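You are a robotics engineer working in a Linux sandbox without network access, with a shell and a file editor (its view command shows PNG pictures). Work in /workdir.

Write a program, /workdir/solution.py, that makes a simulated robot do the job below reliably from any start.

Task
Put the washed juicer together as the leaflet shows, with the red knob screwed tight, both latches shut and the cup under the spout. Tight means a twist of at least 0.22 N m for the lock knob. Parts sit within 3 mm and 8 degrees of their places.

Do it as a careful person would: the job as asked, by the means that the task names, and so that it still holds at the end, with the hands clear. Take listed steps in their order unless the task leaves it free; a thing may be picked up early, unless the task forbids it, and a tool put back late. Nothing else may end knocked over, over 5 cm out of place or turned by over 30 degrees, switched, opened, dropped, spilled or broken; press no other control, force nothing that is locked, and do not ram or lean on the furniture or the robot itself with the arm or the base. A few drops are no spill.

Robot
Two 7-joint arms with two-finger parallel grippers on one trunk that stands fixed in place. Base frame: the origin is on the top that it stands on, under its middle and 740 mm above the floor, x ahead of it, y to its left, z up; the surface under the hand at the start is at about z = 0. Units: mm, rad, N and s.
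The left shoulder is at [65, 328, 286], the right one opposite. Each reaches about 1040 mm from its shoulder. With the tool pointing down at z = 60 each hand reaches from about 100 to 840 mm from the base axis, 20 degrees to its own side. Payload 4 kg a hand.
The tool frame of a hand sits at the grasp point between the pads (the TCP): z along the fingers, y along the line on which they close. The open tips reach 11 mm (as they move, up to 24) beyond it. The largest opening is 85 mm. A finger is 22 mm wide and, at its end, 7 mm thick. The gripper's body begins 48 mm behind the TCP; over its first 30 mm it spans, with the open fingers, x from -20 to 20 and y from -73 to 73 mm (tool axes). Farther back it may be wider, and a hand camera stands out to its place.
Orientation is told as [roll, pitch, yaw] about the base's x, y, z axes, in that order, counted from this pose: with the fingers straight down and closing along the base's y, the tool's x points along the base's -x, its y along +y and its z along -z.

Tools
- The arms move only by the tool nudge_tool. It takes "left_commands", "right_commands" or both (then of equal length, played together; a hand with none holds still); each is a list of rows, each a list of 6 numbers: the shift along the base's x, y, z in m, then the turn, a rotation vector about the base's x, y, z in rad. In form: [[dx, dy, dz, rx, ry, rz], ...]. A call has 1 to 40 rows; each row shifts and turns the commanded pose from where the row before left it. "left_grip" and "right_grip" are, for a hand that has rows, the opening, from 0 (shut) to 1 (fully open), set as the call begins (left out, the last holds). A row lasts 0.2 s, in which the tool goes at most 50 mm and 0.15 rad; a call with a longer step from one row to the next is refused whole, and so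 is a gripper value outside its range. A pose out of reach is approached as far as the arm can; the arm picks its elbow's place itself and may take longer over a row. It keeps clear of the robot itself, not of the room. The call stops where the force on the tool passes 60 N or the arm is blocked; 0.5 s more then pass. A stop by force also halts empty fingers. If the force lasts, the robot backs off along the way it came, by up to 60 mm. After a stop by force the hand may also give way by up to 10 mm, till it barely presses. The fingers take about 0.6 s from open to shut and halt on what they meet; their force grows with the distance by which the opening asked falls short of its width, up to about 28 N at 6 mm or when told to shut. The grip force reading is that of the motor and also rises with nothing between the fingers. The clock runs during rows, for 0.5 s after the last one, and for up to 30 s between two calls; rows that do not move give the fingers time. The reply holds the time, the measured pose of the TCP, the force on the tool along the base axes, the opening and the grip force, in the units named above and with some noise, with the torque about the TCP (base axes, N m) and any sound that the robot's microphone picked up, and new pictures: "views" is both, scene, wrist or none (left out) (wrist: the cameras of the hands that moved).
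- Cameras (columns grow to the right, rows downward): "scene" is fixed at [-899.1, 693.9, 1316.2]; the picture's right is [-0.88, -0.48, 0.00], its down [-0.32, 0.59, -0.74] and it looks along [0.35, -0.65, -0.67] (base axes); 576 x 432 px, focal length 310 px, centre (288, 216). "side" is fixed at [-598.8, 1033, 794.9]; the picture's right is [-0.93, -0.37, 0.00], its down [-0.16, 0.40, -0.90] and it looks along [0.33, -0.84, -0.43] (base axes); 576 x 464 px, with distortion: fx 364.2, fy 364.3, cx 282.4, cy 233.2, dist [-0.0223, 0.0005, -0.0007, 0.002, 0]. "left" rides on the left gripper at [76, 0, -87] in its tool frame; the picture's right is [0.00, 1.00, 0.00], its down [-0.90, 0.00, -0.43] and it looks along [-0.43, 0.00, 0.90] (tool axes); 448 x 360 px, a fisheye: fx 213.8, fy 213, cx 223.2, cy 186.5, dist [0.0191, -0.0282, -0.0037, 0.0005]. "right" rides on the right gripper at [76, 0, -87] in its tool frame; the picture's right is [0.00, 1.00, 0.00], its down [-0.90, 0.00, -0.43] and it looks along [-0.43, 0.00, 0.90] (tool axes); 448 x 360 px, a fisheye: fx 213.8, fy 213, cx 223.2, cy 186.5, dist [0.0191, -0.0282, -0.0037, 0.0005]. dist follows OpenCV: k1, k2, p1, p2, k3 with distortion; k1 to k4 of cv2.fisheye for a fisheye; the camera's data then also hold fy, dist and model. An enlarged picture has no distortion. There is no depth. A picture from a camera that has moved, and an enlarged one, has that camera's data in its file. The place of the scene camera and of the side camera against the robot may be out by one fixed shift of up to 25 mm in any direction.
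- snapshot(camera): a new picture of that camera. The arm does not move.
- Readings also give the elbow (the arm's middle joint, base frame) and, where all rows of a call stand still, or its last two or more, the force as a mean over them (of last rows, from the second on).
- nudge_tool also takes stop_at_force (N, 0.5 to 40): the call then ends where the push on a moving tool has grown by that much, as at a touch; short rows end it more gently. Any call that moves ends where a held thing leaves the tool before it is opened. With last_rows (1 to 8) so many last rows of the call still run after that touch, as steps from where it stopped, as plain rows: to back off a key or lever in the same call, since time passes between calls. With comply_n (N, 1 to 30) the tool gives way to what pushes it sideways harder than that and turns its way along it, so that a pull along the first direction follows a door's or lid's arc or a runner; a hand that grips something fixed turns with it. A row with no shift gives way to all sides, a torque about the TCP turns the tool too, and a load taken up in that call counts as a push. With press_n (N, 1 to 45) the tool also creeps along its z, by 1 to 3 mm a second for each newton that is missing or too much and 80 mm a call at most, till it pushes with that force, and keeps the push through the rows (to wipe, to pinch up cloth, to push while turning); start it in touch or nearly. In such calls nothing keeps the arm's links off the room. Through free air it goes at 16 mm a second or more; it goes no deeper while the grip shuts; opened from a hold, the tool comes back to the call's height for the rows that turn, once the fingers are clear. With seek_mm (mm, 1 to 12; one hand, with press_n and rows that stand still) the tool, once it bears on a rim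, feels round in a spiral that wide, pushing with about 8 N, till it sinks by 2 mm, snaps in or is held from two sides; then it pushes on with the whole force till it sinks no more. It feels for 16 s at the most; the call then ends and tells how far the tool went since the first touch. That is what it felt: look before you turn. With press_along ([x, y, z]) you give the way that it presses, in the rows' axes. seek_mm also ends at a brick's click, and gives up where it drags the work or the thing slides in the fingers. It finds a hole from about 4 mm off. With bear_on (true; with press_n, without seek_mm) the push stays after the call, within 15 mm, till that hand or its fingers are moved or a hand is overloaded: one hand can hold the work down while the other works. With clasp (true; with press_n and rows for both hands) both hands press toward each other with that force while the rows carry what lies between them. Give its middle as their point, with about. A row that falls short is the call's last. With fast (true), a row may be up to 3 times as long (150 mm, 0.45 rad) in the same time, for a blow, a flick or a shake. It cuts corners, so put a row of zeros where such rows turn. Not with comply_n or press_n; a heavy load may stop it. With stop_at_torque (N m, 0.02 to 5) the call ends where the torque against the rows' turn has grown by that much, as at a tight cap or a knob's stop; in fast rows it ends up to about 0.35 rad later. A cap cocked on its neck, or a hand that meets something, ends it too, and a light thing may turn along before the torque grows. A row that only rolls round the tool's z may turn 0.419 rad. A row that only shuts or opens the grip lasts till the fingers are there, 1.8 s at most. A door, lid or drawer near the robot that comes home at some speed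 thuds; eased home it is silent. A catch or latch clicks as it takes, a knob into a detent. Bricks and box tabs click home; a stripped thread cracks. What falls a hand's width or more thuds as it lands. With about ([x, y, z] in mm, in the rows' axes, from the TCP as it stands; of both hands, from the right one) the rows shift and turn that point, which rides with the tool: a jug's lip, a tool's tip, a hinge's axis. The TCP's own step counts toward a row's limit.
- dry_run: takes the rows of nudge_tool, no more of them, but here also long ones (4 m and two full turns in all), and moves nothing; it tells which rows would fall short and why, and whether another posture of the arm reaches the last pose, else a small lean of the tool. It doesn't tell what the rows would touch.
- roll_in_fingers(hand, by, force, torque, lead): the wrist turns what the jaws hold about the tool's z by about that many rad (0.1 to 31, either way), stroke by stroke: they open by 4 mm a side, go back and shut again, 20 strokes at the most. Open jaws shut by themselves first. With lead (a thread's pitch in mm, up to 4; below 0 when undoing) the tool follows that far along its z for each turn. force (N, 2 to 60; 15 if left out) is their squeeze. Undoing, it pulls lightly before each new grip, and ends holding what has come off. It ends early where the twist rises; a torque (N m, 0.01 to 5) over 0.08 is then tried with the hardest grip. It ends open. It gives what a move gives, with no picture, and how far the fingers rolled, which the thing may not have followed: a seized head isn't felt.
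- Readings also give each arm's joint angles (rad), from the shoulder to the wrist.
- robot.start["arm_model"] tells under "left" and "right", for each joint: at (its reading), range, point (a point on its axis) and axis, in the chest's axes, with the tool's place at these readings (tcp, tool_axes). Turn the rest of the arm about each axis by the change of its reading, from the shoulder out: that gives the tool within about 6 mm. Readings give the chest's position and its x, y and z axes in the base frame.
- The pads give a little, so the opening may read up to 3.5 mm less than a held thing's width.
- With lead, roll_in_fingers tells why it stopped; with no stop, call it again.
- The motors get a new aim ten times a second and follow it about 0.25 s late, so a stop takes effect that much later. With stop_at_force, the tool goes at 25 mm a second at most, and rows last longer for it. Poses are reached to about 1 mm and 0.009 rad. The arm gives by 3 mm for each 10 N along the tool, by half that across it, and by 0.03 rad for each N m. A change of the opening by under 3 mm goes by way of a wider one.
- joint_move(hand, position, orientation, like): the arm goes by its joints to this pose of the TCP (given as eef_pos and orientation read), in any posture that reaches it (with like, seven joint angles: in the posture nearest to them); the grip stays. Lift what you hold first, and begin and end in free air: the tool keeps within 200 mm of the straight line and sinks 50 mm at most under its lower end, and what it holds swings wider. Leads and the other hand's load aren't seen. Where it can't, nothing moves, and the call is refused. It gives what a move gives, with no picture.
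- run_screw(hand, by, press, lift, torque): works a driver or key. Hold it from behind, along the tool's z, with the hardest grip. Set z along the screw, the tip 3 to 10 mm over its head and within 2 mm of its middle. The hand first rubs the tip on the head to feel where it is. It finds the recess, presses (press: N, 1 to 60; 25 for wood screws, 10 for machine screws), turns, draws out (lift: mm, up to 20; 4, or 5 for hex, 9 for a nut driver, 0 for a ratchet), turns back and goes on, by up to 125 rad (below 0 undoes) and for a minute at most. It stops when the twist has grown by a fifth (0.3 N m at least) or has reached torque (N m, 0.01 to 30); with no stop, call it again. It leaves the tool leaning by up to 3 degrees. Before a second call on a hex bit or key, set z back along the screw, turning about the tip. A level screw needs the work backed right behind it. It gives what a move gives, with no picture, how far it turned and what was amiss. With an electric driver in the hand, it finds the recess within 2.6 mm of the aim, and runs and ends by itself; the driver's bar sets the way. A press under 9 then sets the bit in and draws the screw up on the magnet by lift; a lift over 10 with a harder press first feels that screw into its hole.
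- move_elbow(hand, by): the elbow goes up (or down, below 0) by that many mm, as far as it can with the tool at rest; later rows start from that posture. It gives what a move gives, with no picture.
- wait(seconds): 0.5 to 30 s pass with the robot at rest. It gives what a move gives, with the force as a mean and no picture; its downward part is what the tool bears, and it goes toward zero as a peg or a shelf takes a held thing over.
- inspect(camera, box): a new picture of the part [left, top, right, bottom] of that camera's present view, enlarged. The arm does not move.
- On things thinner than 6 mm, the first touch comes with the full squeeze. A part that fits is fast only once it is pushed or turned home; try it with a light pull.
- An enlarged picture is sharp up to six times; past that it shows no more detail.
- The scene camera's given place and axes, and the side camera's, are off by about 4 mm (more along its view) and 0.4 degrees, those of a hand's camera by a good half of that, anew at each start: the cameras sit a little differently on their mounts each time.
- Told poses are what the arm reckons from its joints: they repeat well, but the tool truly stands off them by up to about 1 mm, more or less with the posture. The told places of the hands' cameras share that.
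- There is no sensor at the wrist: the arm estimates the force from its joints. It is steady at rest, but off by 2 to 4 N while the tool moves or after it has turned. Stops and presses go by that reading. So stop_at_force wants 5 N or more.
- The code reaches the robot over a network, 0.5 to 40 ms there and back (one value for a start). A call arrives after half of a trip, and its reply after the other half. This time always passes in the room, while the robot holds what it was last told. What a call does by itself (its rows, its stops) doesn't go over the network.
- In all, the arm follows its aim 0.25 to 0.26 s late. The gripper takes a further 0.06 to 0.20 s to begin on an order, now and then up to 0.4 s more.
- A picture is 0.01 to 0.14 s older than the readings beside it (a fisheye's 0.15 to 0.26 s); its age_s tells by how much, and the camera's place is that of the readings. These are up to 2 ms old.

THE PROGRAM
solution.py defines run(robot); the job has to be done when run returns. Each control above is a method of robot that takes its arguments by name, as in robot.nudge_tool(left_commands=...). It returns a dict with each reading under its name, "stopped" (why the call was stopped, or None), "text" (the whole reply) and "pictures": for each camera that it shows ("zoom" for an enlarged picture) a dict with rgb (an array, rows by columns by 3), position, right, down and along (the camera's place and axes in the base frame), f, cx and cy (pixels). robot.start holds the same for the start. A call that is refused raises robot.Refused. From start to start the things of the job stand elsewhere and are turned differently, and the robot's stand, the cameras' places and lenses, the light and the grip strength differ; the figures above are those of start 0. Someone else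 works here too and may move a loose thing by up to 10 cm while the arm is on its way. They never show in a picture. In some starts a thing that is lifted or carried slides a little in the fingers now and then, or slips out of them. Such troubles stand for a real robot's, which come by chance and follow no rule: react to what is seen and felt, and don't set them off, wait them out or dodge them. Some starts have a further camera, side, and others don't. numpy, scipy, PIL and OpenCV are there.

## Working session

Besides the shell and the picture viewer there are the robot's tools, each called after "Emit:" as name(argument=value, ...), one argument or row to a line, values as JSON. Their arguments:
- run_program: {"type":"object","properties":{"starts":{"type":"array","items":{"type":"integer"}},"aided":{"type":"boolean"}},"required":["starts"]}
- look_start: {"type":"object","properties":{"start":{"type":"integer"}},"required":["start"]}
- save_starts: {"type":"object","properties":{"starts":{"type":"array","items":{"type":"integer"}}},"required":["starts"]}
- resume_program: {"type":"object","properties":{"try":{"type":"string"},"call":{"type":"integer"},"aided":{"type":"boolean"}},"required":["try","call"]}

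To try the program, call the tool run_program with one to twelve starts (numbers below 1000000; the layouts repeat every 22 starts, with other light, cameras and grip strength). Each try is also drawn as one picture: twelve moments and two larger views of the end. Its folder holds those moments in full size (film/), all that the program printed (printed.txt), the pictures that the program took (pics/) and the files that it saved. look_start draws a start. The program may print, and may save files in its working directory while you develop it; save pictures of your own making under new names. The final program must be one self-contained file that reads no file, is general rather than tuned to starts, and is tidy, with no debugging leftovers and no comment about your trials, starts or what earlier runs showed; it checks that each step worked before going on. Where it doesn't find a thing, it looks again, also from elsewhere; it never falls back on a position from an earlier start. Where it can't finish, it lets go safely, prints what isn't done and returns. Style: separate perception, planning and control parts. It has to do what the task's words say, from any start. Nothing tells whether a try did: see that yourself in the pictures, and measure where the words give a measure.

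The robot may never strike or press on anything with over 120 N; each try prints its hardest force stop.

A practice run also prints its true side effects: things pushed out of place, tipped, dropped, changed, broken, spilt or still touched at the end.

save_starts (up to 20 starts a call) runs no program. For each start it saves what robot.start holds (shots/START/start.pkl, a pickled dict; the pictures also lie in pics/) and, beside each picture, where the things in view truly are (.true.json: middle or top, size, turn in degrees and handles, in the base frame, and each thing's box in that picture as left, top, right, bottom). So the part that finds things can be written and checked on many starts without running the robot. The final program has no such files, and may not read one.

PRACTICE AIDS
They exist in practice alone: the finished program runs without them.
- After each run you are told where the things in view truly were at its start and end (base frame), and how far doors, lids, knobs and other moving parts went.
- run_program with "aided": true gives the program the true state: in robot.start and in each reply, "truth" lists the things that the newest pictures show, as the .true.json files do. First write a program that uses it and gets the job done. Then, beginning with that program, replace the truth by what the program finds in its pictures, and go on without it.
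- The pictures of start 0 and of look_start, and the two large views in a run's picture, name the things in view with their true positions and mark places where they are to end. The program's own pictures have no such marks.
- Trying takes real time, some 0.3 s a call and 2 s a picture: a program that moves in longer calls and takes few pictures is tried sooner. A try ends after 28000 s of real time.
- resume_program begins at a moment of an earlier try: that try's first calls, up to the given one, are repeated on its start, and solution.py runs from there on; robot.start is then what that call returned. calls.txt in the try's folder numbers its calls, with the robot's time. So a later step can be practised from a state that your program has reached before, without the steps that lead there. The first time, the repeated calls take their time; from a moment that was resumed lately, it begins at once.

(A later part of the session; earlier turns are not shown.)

```bash
cd /workdir && ls && wc -l src/*.py tools/*.py
```

```text
pics
runs
shots
solution.py
src
start0
tools
view
   106 src/a_geometry.py
   153 src/b_shapes.py
   225 src/c_models.py
   224 src/d_vision.py
   219 src/e_search.py
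   540 src/f_planning.py
   124 src/g_control.py
    66 src/h_arms.py
   218 src/i_looking.py
   245 src/j_job.py
    13 tools/build.py
    17 tools/common.py
    11 tools/d1.py
    14 tools/d2.py
    22 tools/d3.py
    23 tools/d4.py
    20 tools/d5.py
    26 tools/d6.py
    14 tools/d7.py
    19 tools/d8.py
    18 tools/d9.py
    85 tools/dev.py
    53 tools/dims.py
    53 tools/explore2.py
     9 tools/fits.py
    78 tools/hooks.py
    24 tools/layouts.py
    16 tools/mosaic.py
    22 tools/p1.py
    15 tools/p2.py
    18 tools/p3.py
    80 tools/protos.py
    20 tools/rect.py
    28 tools/s1.py
    17 tools/s2.py
    31 tools/s3.py
    12 tools/show.py
    12 tools/sv.py
    15 tools/tile.py
     7 tools/truth.py
     1 tools/x1.py
    11 tools/x2.py
  2924 total
```

```bash
cd /workdir && cat src/j_job.py
```

```text
from i_looking import *

# ======================================================================================
# Control, part 4: the job
# ======================================================================================

TRIES_PER_STEP = 8
THREAD_PITCH = 1.25
TIGHTENING_TORQUE = 0.32


class Job:
    def __init__(self, robot):
        self.arms = Arms(robot)
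        self.scene, self.lookout = self.arms.scene, Lookout(self.arms)
        self.barred = collections.defaultdict(set)

    def ready(self, name):
        """The hand, with the table to itself and its camera's seat known."""
        hand = self.arms.use(name)
        if not hand.calibrated:
            self.lookout.calibrate(hand)
        return hand

    # ---- taking and leaving

    def take(self, part, pick):
        """Picks the part up; tells whether it stood as the plan had it."""
        scene, lookout = self.scene, self.lookout
        hand, grasp = self.ready(pick.hand), part.grasps[pick.grasp]
        self.arms.travel(hand, shift(*pick.lift) @ scene.pose(part) @ grasp.tool, pick.opening)
        lookout.look_round(hand, part)
        tool = lookout.sight(hand, part, 14) @ grasp.tool
        way_in = np.array([shift(*share * pick.lift) @ tool for share in (0.4, 0.2, 0.1, 0)])
        if gap(hand.tool, tool)[1] > 0.35 or scene.clearance(way_in, pick.opening, scene.cloud(tool[:3, 3], 300, part.name)).min() < 0.5:
            return False
        if not hand.reaches(way_in):
            self.arms.restore_posture(hand)
        hand.go(way_in[0], within=1.5)
        tool = lookout.sight(hand, part, 6) @ grasp.tool
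        self.barred[part].add((pick.hand, pick.grasp))
        hand.go(shift(*0.4 * pick.lift) @ tool, within=1.0)
        hand.go(tool, 5, 0.8, stop_at_force=10)
        hand.grip(grasp.width - part.squeeze)
        note("shut", hand.width, grasp.width)
        if abs(hand.width - grasp.width + 1.5) > 4:
            raise Mishap(f"the fingers missed the {part.name}")
        self.barred[part].discard((pick.hand, pick.grasp))
        scene.take(part)
        hand.load = Load(part, inverse(grasp.tool), grasp)
        hand.follow([shift(*pick.lift) @ tool], 18)
        lookout.sight_load(hand)
        return True

    def let_go(self, hand, opening):
        if hand.load is not None:
            self.scene.put(hand.load.part, hand.tool @ hand.load.pose)
            hand.load = None
        hand.grip(opening)
        hand.follow([shift(z=25) @ hand.tool], 10)
        hand.follow([shift(z=45) @ hand.tool], 25)

    def set_down(self, hand, place):
        part = hand.load.part
        self.arms.travel(hand, hand.holding_at(shift(*place.lead[0]) @ place.target))
        self.lookout.sight_load(hand)
        hand.go(hand.holding_at(shift(z=8) @ place.target), within=1.5)
        hand.follow([hand.holding_at(shift(z=-1.0) @ place.target)], 2, stop_at_force=7)
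        self.let_go(hand, place.opening)
        self.scene.put(part, slid(place.target, self.scene.pose(part)))
        self.lookout.sight(hand, part, 8)

    # ---- fitting

    def aim(self, hand, place):
        """Lines the load up above its seat; gives the seat."""
        part = hand.load.part
        for _ in range(3):
            self.lookout.sight_load(hand)
            self.lookout.sight_seat(hand, part)
            seat = self.scene.nearest_seat(part, hand.tool @ hand.load.pose)
            above = hand.holding_at(shift(*place.lead[0]) @ seat)
            distance, angle = gap(hand.tool, above)
            note("aim", distance, angle)
            if distance < 4 and angle < 0.05:
                break
            hand.go(above, within=1.0)
        return seat

    def push_in(self, hand, lead, seat, feeling):
        """Brings the load along the lead and presses it in; tells whether it went all the way."""
        part, tool = hand.load.part, hand.holding_at(seat)
        if not hand.reaches([shift(*offset) @ tool for offset in lead] + [tool]):
            self.arms.restore_posture(hand)
        if len(lead) > 1:
            inward = -unit(lead[1] * (1, 1, 0))
            hand.go(shift(*lead[0]) @ tool, within=1.0)
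            hand.go(shift(*lead[1]) @ tool, 5, stop_at_force=12)
            hand.follow([shift(*(inward * 2 + UP * lead[1, 2])) @ tool], 3, stop_at_force=10)
        else:
            inward = -UP
            hand.go(shift(z=part.mouth + 4) @ tool)
            hand.follow([shift(z=-2 if part.push else -0.7) @ tool], 2, stop_at_force=9)
        note("in", part, Finding(hand.tool @ hand.load.pose, 0, 0), hand.tool[:3, 3] - tool[:3, 3], hand.force, hand.stopped, hand.heard)

        def short():
            return (tool[:3, 3] - hand.tool[:3, 3]) @ inward

        if feeling and short() > 2.5:
            hand.press(inward, 9, seek_mm=4)
            note("sought", hand.tool[:3, 3] - tool[:3, 3], hand.force, hand.stopped, hand.heard)
        for _ in range(4 if part.push else 0):
            before = short()
            hand.press(inward, part.push)
            note("pressed", part, Finding(hand.tool @ hand.load.pose, 0, 0), hand.tool[:3, 3] - tool[:3, 3], hand.force, hand.stopped, hand.heard)
            if before - short() < 0.5 or short() < -3:
                break
        return short() < 2.5

    def fit_in(self, hand, place):
        part = hand.load.part
        self.arms.travel(hand, hand.holding_at(shift(*place.lead[0]) @ place.target))
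        for attempt in range(3):
            seat = self.aim(hand, place)
            if self.push_in(hand, place.lead, seat, attempt > 0):
                break
            hand.follow([hand.holding_at(shift(*offset) @ seat) for offset in place.lead[::-1]], 8)
        else:
            raise Mishap(f"the {part.name} does not go in")
        if part is KNOB:
            self.screw(hand, seat)
        self.let_go(hand, place.opening)
        if self.lookout.is_home(hand, part):
            self.scene.assembly.append(part.name)

    def screw(self, hand, seat):
        hand.load = None
        self.scene.put(KNOB, seat)
        for _ in range(5):
            hand.roll(31, TIGHTENING_TORQUE, THREAD_PITCH)
            note("rolled", hand.stopped, hand.tool[:3, 3])
            if "twist" in hand.stopped:
                return
        raise Mishap("the lock knob does not get tight")

    # ---- the steps

    def assemble(self, part):
        """Takes one more move towards fitting the part; tells whether it is home."""
        plan = plan_step(self.scene, part, self.barred[part])
        if plan is None:
            self.scene.clutter, self.barred[part] = self.scene.clutter[:0], set()
            raise Mishap(f"there is no way to handle the {part.name}")
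        pick, place, home = plan
        note("plan", part.name, pick, part.grasps[pick.grasp].tool[:3, 2], part.grasps[pick.grasp].width, place.lead, place.opening, home)
        if self.take(part, pick):
            (self.fit_in if home else self.set_down)(self.arms.busy, place)
        return part.name in self.scene.assembly

    def shut_latch(self, side):
        """Pushes one latch home with the shut fingers; tells whether it took."""
        scene = self.scene
        plan = plan_latch(scene, side)
        if plan is None:
            raise Mishap("there is no way to reach the latch")
        hand, before = self.ready(plan[0]), scene.pose(MOTOR)
        self.arms.travel(hand, shift(z=60) @ before @ plan[1][0], 0)
        self.lookout.sight_assembly(hand, apply(scene.pose(MOTOR), (0, 0, 180)), 70)
        tools = scene.pose(MOTOR) @ plan[1]
        hand.go(tools[0], 5, 1.0, stop_at_force=10)
        hand.follow(tools[1:], 3, stop_at_force=25)
        clicked = "click" in hand.heard
        note("latch", side, (inverse(tools[-1]) @ hand.tool)[:3, 3], hand.force, hand.stopped, hand.heard)
        hand.follow([shift(*12 * side * scene.pose(MOTOR)[:3, 0]) @ hand.tool], 6)
        hand.follow([shift(z=60) @ hand.tool], 25)
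        shut = self.lookout.is_shut(hand, side) or clicked
        if shut:
            scene.put_latch(side, 0.0)
        return shut

    def steps(self):
        """The leaflet's steps, each as its name and a call that tells whether it is done."""
        steps = [(f"fit the {part.name}", functools.partial(self.assemble, part)) for part in PARTS]
        latches = [(f"shut the latch {where}", functools.partial(self.shut_latch, side))
                   for side, where in ((1, "by the spout"), (-1, "opposite the spout"))]
        after_cover = PARTS.index(COVER) + 1
        return steps[:after_cover] + latches + steps[after_cover:]

    # ---- the whole

    def free_hand(self):
        """Stands what the busy hand holds on the table, or opens it and backs off."""
        hand = self.arms.busy
        if hand.load is not None:
            place = plan_set_down(self.scene, hand.name, hand.tool, hand.load.part, hand.load.pose, hand.load.grasp.width)
            if place is not None:
                return self.set_down(hand, place)
            hand.follow([shift(z=-hand.tool[2, 3]) @ hand.tool], 5, stop_at_force=7)
        self.let_go(hand, hand.width + 10)

    def achieve(self, step):
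        """Tries a step till it is done, and takes stock after each mishap."""
        trouble = None
        for _ in range(TRIES_PER_STEP):
            try:
                if trouble is not None:
                    self.free_hand()
                    self.lookout.survey(trouble)
                    trouble = None
                if step():
                    return
            except Mishap as mishap:
                note("MISHAP", mishap)
                print(f"Trying again: {mishap}.")
                trouble = self.arms.busy.tool[:3, 3]
        raise Lost("too many tries failed")

    def work(self):
        steps = self.steps()
        try:
            for hand in self.arms.hands.values():
                self.arms.park(hand)
            self.lookout.survey()
            while steps:
                self.achieve(steps[0][1])
                del steps[0]
        except (Lost, Mishap) as reason:
            note("GIVING UP", reason)
            print(f"Giving up, {reason}. Not done: {'; '.join(name for name, _ in steps)}.")
        self.withdraw()

    def withdraw(self):
        """Leaves the hands empty and clear of the work."""
        hand = self.arms.busy
        try:
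            if hand is not None and hand.load is not None:
                self.free_hand()
            if hand is not None:
                self.arms.park(hand)
        except Mishap as mishap:
            print(f"The {hand.name} hand could not withdraw: {mishap}.")


def run(robot):
    Job(robot).work()
```

```bash
cd /workdir && cat src/i_looking.py
```

```text
from h_arms import *

# ======================================================================================
# Control, part 3: looking, which keeps the scene up to date
# ======================================================================================

LARGE_FIRST = ((BOWL,), (DISH, BASKET, COVER, DRAWER, COLLAR, CUP), (PUSHER, KNOB, COUPLING, TIP))
FACING_THE_ROBOT = np.radians(np.arange(-114, -65, 1.5))


class Lookout:
    def __init__(self, arms):
        self.arms, self.scene = arms, arms.scene

    def past_arms(self, hand, view):
        """The view, with both arms and the hand's load counted as hiding what lies behind them."""
        balls = [self.arms.balls(each)[:11 if each is hand else None] for each in self.arms.hands.values()]
        view.blockers = np.concatenate([view.blockers, ball_triangles(np.concatenate(balls))])
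        if hand.load is not None:
            view.blockers = np.concatenate([view.blockers, hand.load.part.shape.solid(hand.tool @ hand.load.pose)])
        return view

    def look(self, hand, points, margin):
        return self.past_arms(hand, hand.look(points, margin))

    def scan(self, stations):
        """Views of the table from each of the stations that a hand can reach."""
        views = []
        for tool in stations:
            cost, name = min((self.scene.reach(name, tool)[0][0] + 2 * (name != self.scene.busy), name) for name in HANDS)
            if np.isfinite(cost) and self.scene.room([tool], FULL_OPENING)[0] > 20:
                hand = self.arms.use(name)
                self.arms.travel(hand, tool, FULL_OPENING)
                hand.nudge([STILL])
                views += [self.past_arms(hand, hand.picture((aside, -0.44), 0.56)) for aside in (0.5, -0.48)]
        return views

    def overview(self, views):
        eyes = np.array([view.eye[:2] for view in views])
        known = np.concatenate([shape.solid(pose) for shape, pose in self.scene.things.values()])
        return Overview(views, (-130, eyes[:, 1].min() - 330), (790, eyes[:, 1].max() + 330), known)

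    def survey(self, near=None):
        """Finds the motor unit and all loose parts; after a mishap, it first looks only around `near`."""
        scene, views = self.scene, []
        for stations in survey_rounds(near):
            fresh = self.scan(stations)
            views += fresh
            if fresh:
                self.revisit(fresh, scene.loose())
                self.seek(views)
            missing = [part.name for part in [MOTOR] + scene.loose() if scene.pose(part) is None]
            if not missing:
                if scene.table is None:
                    scene.mark_out_table()
                    scene.clutter = self.overview(views).clutter(scene.footprints())
                return
        raise Lost("not found: " + ", ".join(missing))

    def seek(self, views):
        """Searches the views for whatever has no known place."""
        scene = self.scene
        if scene.pose(MOTOR) is None:
            found = search(self.overview(views), MOTOR, scene.things.values())
            note("found", MOTOR, found)
            if found is None:
                return
            scene.put(MOTOR, found.pose)
            for side in (1, -1):
                scene.put_latch(side, LATCH_OPEN)
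        for group in LARGE_FIRST:
            missing = [part for part in group if part in scene.loose() and scene.pose(part) is None]
            overview = self.overview(views) if missing else None
            for part in missing:
                found = search(overview, part, scene.things.values())
                note("found", part, found)
                if found is not None:
                    scene.put(part, found.pose)
            if BOWL in missing and scene.table is None:
                self.seek_leaflets(self.overview(views))

    def seek_leaflets(self, overview):
        scene = self.scene
        for _ in range(3):
            found = search(overview, LEAFLET, scene.things.values(), FACING_THE_ROBOT)
            note("leaflet", found)
            if found is None or found.score < 0.64:
                return
            scene.things[f"leaflet {len(scene.things)}"] = (LEAFLET.shape, found.pose)

    def revisit(self, views, parts):
        """Measures again those of the parts that the views show, and forgets the places of those that are gone."""
        scene = self.scene
        for part in parts:
            pose = scene.pose(part)
            if pose is not None:
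                found = recognise(views, part, pose, scene.solids(pose[:3, 3], [part.name]))
                if found.points:
                    note("revisit", part, found)
                if found.score > LIKELY:
                    scene.put(part, found.pose)
                elif found.score < DOUBTFUL and found.points > 1.5 * part.radius:
                    scene.take(part)

    def calibrate(self, hand):
        """Finds how the camera truly sits on the hand, from views of one thing with the wrist turned."""
        scene = self.scene
        for part in [MOTOR] + sorted(scene.loose(), key=lambda part: -part.radius * (part.tint is not None)):
            pose = scene.pose(part)
            whole = Part(part.name, scene.assembly_shape()) if part is MOTOR else part
            spot = apply(pose, (0, part.middle[1] / 2, 0))
            tools = np.array([frame((*spot[:2], max(whole.height + 90, 200)), rot(UP * a) @ TOOL_DOWN) for a in ALL_ROUND])
            cost, angles = scene.reach(hand.name, tools)
            cost[scene.clearance(tools, FULL_OPENING, scene.cloud(spot, 250, spacing=8.0)) < 15] = np.inf
            if np.isfinite(cost).sum() < 12:
                continue
            views, sign = [], math.copysign(1, hand.posture[6])
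            for roll in (2.1 * sign, 0, -2.1 * sign):
                self.arms.travel(hand, tools[np.argmin(np.abs(angles[:, 6] - roll) + 1e3 * np.isinf(cost))], FULL_OPENING)
                hand.nudge([STILL])
                views += [self.look(hand, apply(pose, whole.box), 12), self.look(hand, apply(pose, UP * whole.height * 0.8), 75)]
            others = scene.solids(spot, scene.assembly if part is MOTOR else [part.name])
            start = slid(pose, locate_resting(views[2], whole, pose, 15, others).pose)
            fitted = fit(views, whole.shape, start, (5, 5, 0.3, 0.002, 0.002, 0.05 * bool(part.period)), others,
                         (20, 14, 9, 5, 3, 2, 1.5), mount_loose=(3, 3, 3, 0.006, 0.006, 0.006))
            score = agreement(views, whole.shape, fitted, others)[0]
            note("calibrated", hand.name, part, Finding(fitted, score, 0), hand.mount[:3, 3], rotvec(hand.mount[:3, :3]) * 57.3)
            if score > LIKELY:
                scene.move(part, slid(pose, fitted))
                hand.calibrated = True
                return
            hand.mount[:] = np.eye(4)

    def look_round(self, hand, part):
        """Measures the neighbours of a part that the hand is about to take."""
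        scene = self.scene
        near = [other for other in scene.loose()
                if other is not part and gap(scene.pose(other), scene.pose(part))[0] < 170 + other.radius]
        if near:
            self.revisit([self.past_arms(hand, hand.picture((0, -0.15), 0.95))], near)
        for other in near:
            if scene.pose(other) is None:
                raise Mishap(f"the {other.name} is not where it was")

    def sight(self, hand, part, span):
        """Measures a loose part from close by; gives its pose as this camera sees it."""
        scene = self.scene
        pose = scene.pose(part)
        view, others = self.look(hand, apply(pose, part.box), span), scene.solids(pose[:3, 3], [part.name])
        starts = [pose, pose @ turn(z=math.pi)] if part is TIP else [pose]
        found = max((locate_resting(view, part, start, span, others) for start in starts), key=lambda finding: finding.score)
        note("sight", part, found)
        if found.score < DOUBTFUL:
            raise Mishap(f"the {part.name} is not where it was")
        scene.put(part, slid(pose, found.pose))
        return shift(z=found.pose[2, 3] - pose[2, 3]) @ scene.pose(part)

    def sight_assembly(self, hand, points, margin):
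        """Measures the juicer as built so far, in a wide view and a close one of the points; gives these views."""
        scene = self.scene
        motor = scene.pose(MOTOR)
        motor = upright(*motor[:2, 3], 0, yaw_of(motor))
        views = [self.look(hand, apply(motor, (10, -40, 100)), 150), self.look(hand, points, margin)]
        shape, others = scene.assembly_shape(), scene.solids(motor[:3, 3], scene.assembly)
        for span, swing in ((8, 0.04), (110, 0.5)):
            found = locate(views, shape, motor, span, swing, (4, 4, 0.35, 0.002, 0.002, 0.03), others)
            note("assembly", MOTOR, found)
            if found.score > DOUBTFUL:
                scene.move(MOTOR, found.pose)
                return views
        raise Mishap("the juicer is not where it was")

    def sight_seat(self, hand, part):
        """Measures the juicer, and then the mate of the part more closely."""
        scene, mate = self.scene, part.mate
        seat = scene.seats(part)[0]
        views = self.sight_assembly(hand, seat[:3, 3] + UP * min(part.height, part.mouth), min(part.radius + 25, 90))
        others = scene.solids(seat[:3, 3], [mate.name])
        pose = fit(views, mate.shape, scene.pose(mate), (0.8, 0.8, 0.3, 0.002, 0.002, 0.03), others, (3, 2, 1.5))
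        note("mate", mate, Finding(pose, *agreement(views, mate.shape, pose, others)))
        scene.move(mate, pose)

    def sight_load(self, hand):
        """Measures how the part sits in the fingers."""
        part, held, grasp = hand.load
        pose = hand.tool @ held
        found = locate_held(hand.look(apply(pose, part.box), 6), part, pose, hand.tool)
        note("load", part, found, "slid", (inverse(hand.tool) @ found.pose @ grasp.tool)[:3, 3], rotvec((inverse(hand.tool) @ found.pose @ grasp.tool)[:3, :3]) * 57.3, hand.width)
        if found.score < 0.3:
            raise Mishap(f"the {part.name} cannot be made out in the fingers")
        hand.load = Load(part, inverse(hand.tool) @ found.pose, grasp)

    def is_home(self, hand, part):
        """Measures a part that was let go at its seat, and tells whether it sits there."""
        scene = self.scene
        views = self.sight_assembly(hand, apply(scene.pose(part), part.box), 10)
        seat = scene.nearest_seat(part, scene.pose(part))
        found = locate_seated(views, part, seat, scene.solids(seat[:3, 3], [part.name]))
        distance, angle = gap(seat @ shift(*part.middle), found.pose @ shift(*part.middle))
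        note("check", part, found, (inverse(seat) @ found.pose)[:3, 3], distance, angle)
        if found.score < 0.3:
            scene.take(part)
            raise Mishap(f"the {part.name} is not at its seat")
        home = distance < 2.7 and angle < 0.1
        scene.put(part, seat if home else found.pose)
        return home

    def is_shut(self, hand, side):
        """Whether the picture bears out that latch better shut than ajar."""
        scene = self.scene
        motor = scene.pose(MOTOR)
        view, others = self.look(hand, apply(motor, (100 * side, -68, 135)), 60), scene.solids(motor[:3, 3], [f"latch {side}"])
        angles = np.linspace(0, LATCH_OPEN, 16)
        poses = [fit([view], LATCH, motor @ latch_pose(side, a), (0.6, 0.6, 0.4, 0, 0.01, 0), others, (4, 2)) for a in angles]
        scores = [agreement([view], LATCH, pose, others)[0] for pose in poses]
        note("latch scores", np.round(scores, 2))
        scene.put_latch(side, angles[np.argmax(scores)])
        return np.argmax(scores) <= 1
```

```bash
cd /workdir && cat src/a_geometry.py src/g_control.py src/h_arms.py
```

```text
import collections
import functools
import itertools
import math

import cv2
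import numpy as np
from scipy import ndimage
from scipy.spatial import cKDTree
from scipy.spatial.transform import Rotation

# ======================================================================================
# Geometry: rigid poses as 4 x 4 matrices, in mm and rad
# ======================================================================================

HANDS = ("left", "right")
TOOL_DOWN = np.diag([-1.0, 1.0, -1.0])
UP = np.array([0.0, 0.0, 1.0])
CUBE_CORNERS = np.array(list(itertools.product((-1, 1), repeat=3)), float)


def unit(v):
    v = np.asarray(v, float)
    return v / np.maximum(np.linalg.norm(v, axis=-1, keepdims=True), 1e-12)


def wrap(angle, period=2 * math.pi):
    return (angle + period / 2) % period - period / 2


def rot(vector):
    return Rotation.from_rotvec(vector).as_matrix()


def rotvec(matrix):
    return Rotation.from_matrix(matrix).as_rotvec()


def axis_turns(axis, angles):
    """Rotations about a coordinate axis, one for each angle."""
    cross = np.cross(np.eye(3), np.eye(3)[axis])
    angles = angles[..., None, None]
    return np.eye(3) + np.sin(angles) * cross + (1 - np.cos(angles)) * (cross @ cross)


def frame(position=(0, 0, 0), rotation=None):
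    pose = np.eye(4)
    pose[:3, 3] = position
    if rotation is not None:
        pose[:3, :3] = rotation
    return pose


def shift(x=0.0, y=0.0, z=0.0):
    return frame((x, y, z))


def turn(x=0.0, y=0.0, z=0.0):
    return frame(rotation=rot((x, y, z)))


def upright(x, y, z=0.0, yaw=0.0):
    return frame((x, y, z), rot((0, 0, yaw)))


def inverse(pose):
    return frame(-pose[:3, :3].T @ pose[:3, 3], pose[:3, :3].T)


def apply(pose, points):
    return np.asarray(points, float) @ pose[:3, :3].T + pose[:3, 3]


def yaw_of(pose):
    return math.atan2(pose[1, 0] - pose[0, 1], pose[0, 0] + pose[1, 1])


def tilt_of(pose):
    return math.acos(np.clip(pose[2, 2], -1, 1))


def gap(a, b):
    """Distance and angle between two poses."""
    return np.linalg.norm(a[:3, 3] - b[:3, 3]), np.linalg.norm(rotvec(a[:3, :3] @ b[:3, :3].T))


def slid(before, after):
    """`before`, shifted and turned on the table as far as `after` is."""
    return frame((*after[:2, 3], before[2, 3]), rot(UP * yaw_of(after @ inverse(before))) @ before[:3, :3])


def between(a, b, share):
    spin = rotvec(b[:3, :3] @ a[:3, :3].T)
    return frame(a[:3, 3] + share * (b[:3, 3] - a[:3, 3]), rot(share * spin) @ a[:3, :3])


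def tool_frame(position, along, closing):
    """Tool pose whose fingers point `along` and close on the line `closing`."""
    z = unit(along)
    y = unit(np.asarray(closing, float) - z * (z @ closing))
    return frame(position, np.column_stack([np.cross(y, z), y, z]))


def polar(radius, angle, z=0.0):
    angle = np.asarray(angle, float)
    return np.stack(np.broadcast_arrays(radius * np.cos(angle), radius * np.sin(angle), z), -1)
from f_planning import *

# ======================================================================================
# Control, part 1: one hand
# ======================================================================================

ROWS_PER_CALL = 40
STILL = [0.0] * 6
Load = collections.namedtuple("Load", "part pose grasp")


class Mishap(Exception):
    """Something did not go as planned; another try may work."""


class Lost(Exception):
    """The job cannot be finished."""


def rows_along(poses, step, spin):
    """Rows through the poses, of up to `step` mm and `spin` rad each, that start and end gently."""
    marks = np.cumsum([0] + [max(distance / step, angle / spin, 1e-9) for distance, angle in map(gap, poses, poses[1:])])
    shares = np.ones(1) if marks[-1] <= 1 else np.r_[0.5, np.ones(math.ceil(marks[-1]) - 1), 0.5]
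    places = np.interp(np.cumsum(shares) / shares.sum() * marks[-1], marks, np.arange(len(poses)))
    index = np.minimum(places.astype(int), len(poses) - 2)
    stops = [poses[0]] + [between(poses[k], poses[k + 1], place - k) for k, place in zip(index, places)]
    return [[*map(float, (b[:3, 3] - a[:3, 3]) / 1000), *map(float, rotvec(b[:3, :3] @ a[:3, :3].T))]
            for a, b in zip(stops, stops[1:])]


class Hand:
    """One arm with its gripper and its camera."""

    def __init__(self, robot, name):
        self.robot, self.name = robot, name
        self.load = None
        self.mount, self.calibrated = np.eye(4), False
        self.read(robot.start)
        self.lens = robot.start["pictures"][name]
        self.camera = inverse(self.tool) @ camera_pose(self.lens)

    def read(self, reply):
        own = {key[len(self.name) + 1:]: value for key, value in reply.items() if key.startswith(self.name + "_")}
        self.tool = frame(own["eef_pos"], Rotation.from_euler("xyz", own["orientation"]).as_matrix() @ TOOL_DOWN)
        self.posture, self.elbow = np.array(own["joint angles"]), np.array(own["elbow"])
        self.width, self.force, self.torque = own["width"], np.array(own["contact_force"]), np.array(own["ft_torque"])
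        self.stopped, self.heard = reply.get("stopped") or "", str(reply.get("heard") or "")
        if self.load is not None and ("left the tool" in self.stopped or self.width < self.load.grasp.width - 12):
            part, self.load = self.load.part, None
            raise Mishap(f"the {part.name} slipped out of the fingers")

    def nudge(self, rows, opening=None, **options):
        if opening is not None:
            options[f"{self.name}_grip"] = float(np.clip(opening / FULL_OPENING, 0, 1))
        self.read(self.robot.nudge_tool(**{f"{self.name}_commands": rows}, **options))

    def grip(self, opening):
        self.nudge([STILL], opening)

    def follow(self, poses, step=42.0, spin=0.135, opening=None, **options):
        """Runs through the poses; tells whether nothing stopped the hand."""
        rows = rows_along([self.tool, *poses], step, spin)
        for k in range(0, len(rows), ROWS_PER_CALL):
            self.nudge(rows[k:k + ROWS_PER_CALL], None if k else opening, **options)
            if self.stopped:
                return False
        return True

    def go(self, pose, step=25.0, within=0.45, **options):
        """Moves straight to the pose and corrects what is left over."""
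        for _ in range(3):
            distance, angle = gap(self.tool, pose)
            if distance < within and angle < within / 60:
                break
            if not self.follow([pose], step, 0.11, **options):
                raise Mishap(f"the {self.name} hand was stopped: {self.stopped}")
        if gap(self.tool, pose)[0] > 4:
            raise Mishap(f"the {self.name} hand falls short of its aim")

    def reaches(self, poses):
        rows = rows_along([self.tool, *poses], 130, 0.4)[:ROWS_PER_CALL]
        return "fall short" not in self.robot.dry_run(**{f"{self.name}_commands": rows})["text"]

    def swing(self, pose, posture=None):
        """Moves by the joints; tells whether the arm got there."""
        orientation = Rotation.from_matrix(pose[:3, :3] @ TOOL_DOWN).as_euler("xyz")
        like = {} if posture is None else {"like": posture.tolist()}
        try:
            self.read(self.robot.joint_move(hand=self.name, position=pose[:3, 3].tolist(), orientation=orientation.tolist(), **like))
        except self.robot.Refused:
            return False
        return gap(self.tool, pose)[0] < 10

    def press(self, direction, force, rows=5, **options):
        self.nudge([STILL] * rows, press_n=force, press_along=unit(direction).tolist(), **options)

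    def roll(self, by, torque, lead):
        self.read(self.robot.roll_in_fingers(hand=self.name, by=by, force=15, torque=torque, lead=lead))

    def holding_at(self, pose):
        """The tool's pose that puts its load at `pose`."""
        return pose @ inverse(self.load.pose)

    def picture(self, middle, half):
        """An enlarged view of the square about `middle`, both given as tangents from the camera's axis."""
        along = np.linspace(-half, half, 9)
        sides = middle + np.array([[(-half, t) for t in along], [(t, -half) for t in along],
                                   [(half, t) for t in along], [(t, half) for t in along]])
        off_axis = np.arctan(np.linalg.norm(sides, axis=-1, keepdims=True))
        bent = off_axis * np.polyval([*self.lens["dist"][::-1], 1], off_axis ** 2)
        pixels = unit(sides) * bent * (self.lens["f"], self.lens["fy"]) + (self.lens["cx"], self.lens["cy"])
        size = np.array(self.lens["rgb"].shape[1::-1])
        low = np.clip((pixels[0, :, 0].max(), pixels[1, :, 1].max()), 4, size - 28)
        high = np.clip((pixels[2, :, 0].min(), pixels[3, :, 1].min()), low + 24, size - 4)
        reply = self.robot.inspect(camera=self.name, box=np.r_[low, high].round().astype(int).tolist())
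        fingers = apply(self.tool, finger_triangles(round(min(self.width, FULL_OPENING))))
        return View(reply["pictures"]["zoom"], self.mount, fingers)

    def look(self, points, margin):
        """An enlarged view of the points and of all within `margin` of them."""
        local = apply(inverse(self.tool @ self.camera @ self.mount), np.reshape(points, (-1, 3)))
        local = (local[:, None] + margin * np.vstack([np.eye(3), -np.eye(3)])).reshape(-1, 3)
        tangents = np.clip(local[:, :2] / np.maximum(local[:, 2:], 20), (-1.3, -1.15), (1.3, 0.9))
        return self.picture((tangents.min(0) + tangents.max(0)) / 2, max(np.ptp(tangents, axis=0).max() / 2, 0.1))
from g_control import *

# ======================================================================================
# Control, part 2: moving both arms about
# ======================================================================================


def note(*words):
    pass


class Arms:
    """Both hands. One works at a time, while the other waits aside."""

    def __init__(self, robot):
        self.hands = {name: Hand(robot, name) for name in HANDS}
        self.scene = Scene({name: Arm(robot.start, name) for name in HANDS})
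        self.scene.idle = {name: self.balls(hand) for name, hand in self.hands.items()}

    @property
    def busy(self):
        return self.hands.get(self.scene.busy)

    def balls(self, hand):
        return self.scene.arms[hand.name].balls(hand.tool, hand.elbow)

    def use(self, name):
        """Gives the table over to one hand."""
        if self.scene.busy not in (None, name):
            self.park(self.busy)
        self.scene.busy = name
        return self.hands[name]

    def park(self, hand):
        self.travel(hand, self.scene.rest_pose(hand.name))
        self.scene.idle[hand.name] = self.scene.rest_balls(hand.name)

    def travel(self, hand, goal, opening=None):
        """Takes the hand, with what it holds, to the goal through free air."""
        load = None if hand.load is None else apply(hand.load.pose, hand.load.part.shape.skin(8.0))
        way = self.scene.route(hand.name, hand.tool, hand.posture, goal, max(opening or 0, hand.width), load)
        if way is not None and not hand.reaches(way[1:]):
            note("restoring posture")
            self.restore_posture(hand)
            way = way if hand.reaches(way[1:]) else None
        if way is None:
            self.swing_over(hand, goal, opening)
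        elif not hand.follow(way[1:], *((42, 0.135) if load is None else (32, 0.11)), opening=opening):
            raise Mishap(f"the {hand.name} hand was stopped: {hand.stopped}")
        hand.go(goal, within=2.0)

    def swing_over(self, hand, goal, opening):
        """Goes by the joints, high above everything, where no way by rows is found."""
        note("NO WAY; swinging")
        start, end = (shift(z=max(0, 340 - pose[2, 3])) @ pose for pose in (hand.tool, goal))
        hand.follow([start], 30, opening=opening)
        cost, posture = self.scene.reach(hand.name, end)
        if not hand.swing(end, posture[0]):
            raise Mishap(f"the {hand.name} hand finds no way")
        hand.follow([goal], 30)

    def restore_posture(self, hand):
        """Brings the arm back to the posture that the plans count on, with the tool at rest."""
        cost, posture = self.scene.reach(hand.name, hand.tool)
        if np.isfinite(cost[0]) and 0.1 < np.abs(posture[0] - hand.posture).max() < 2.0:
            hand.swing(hand.tool, posture[0])
```

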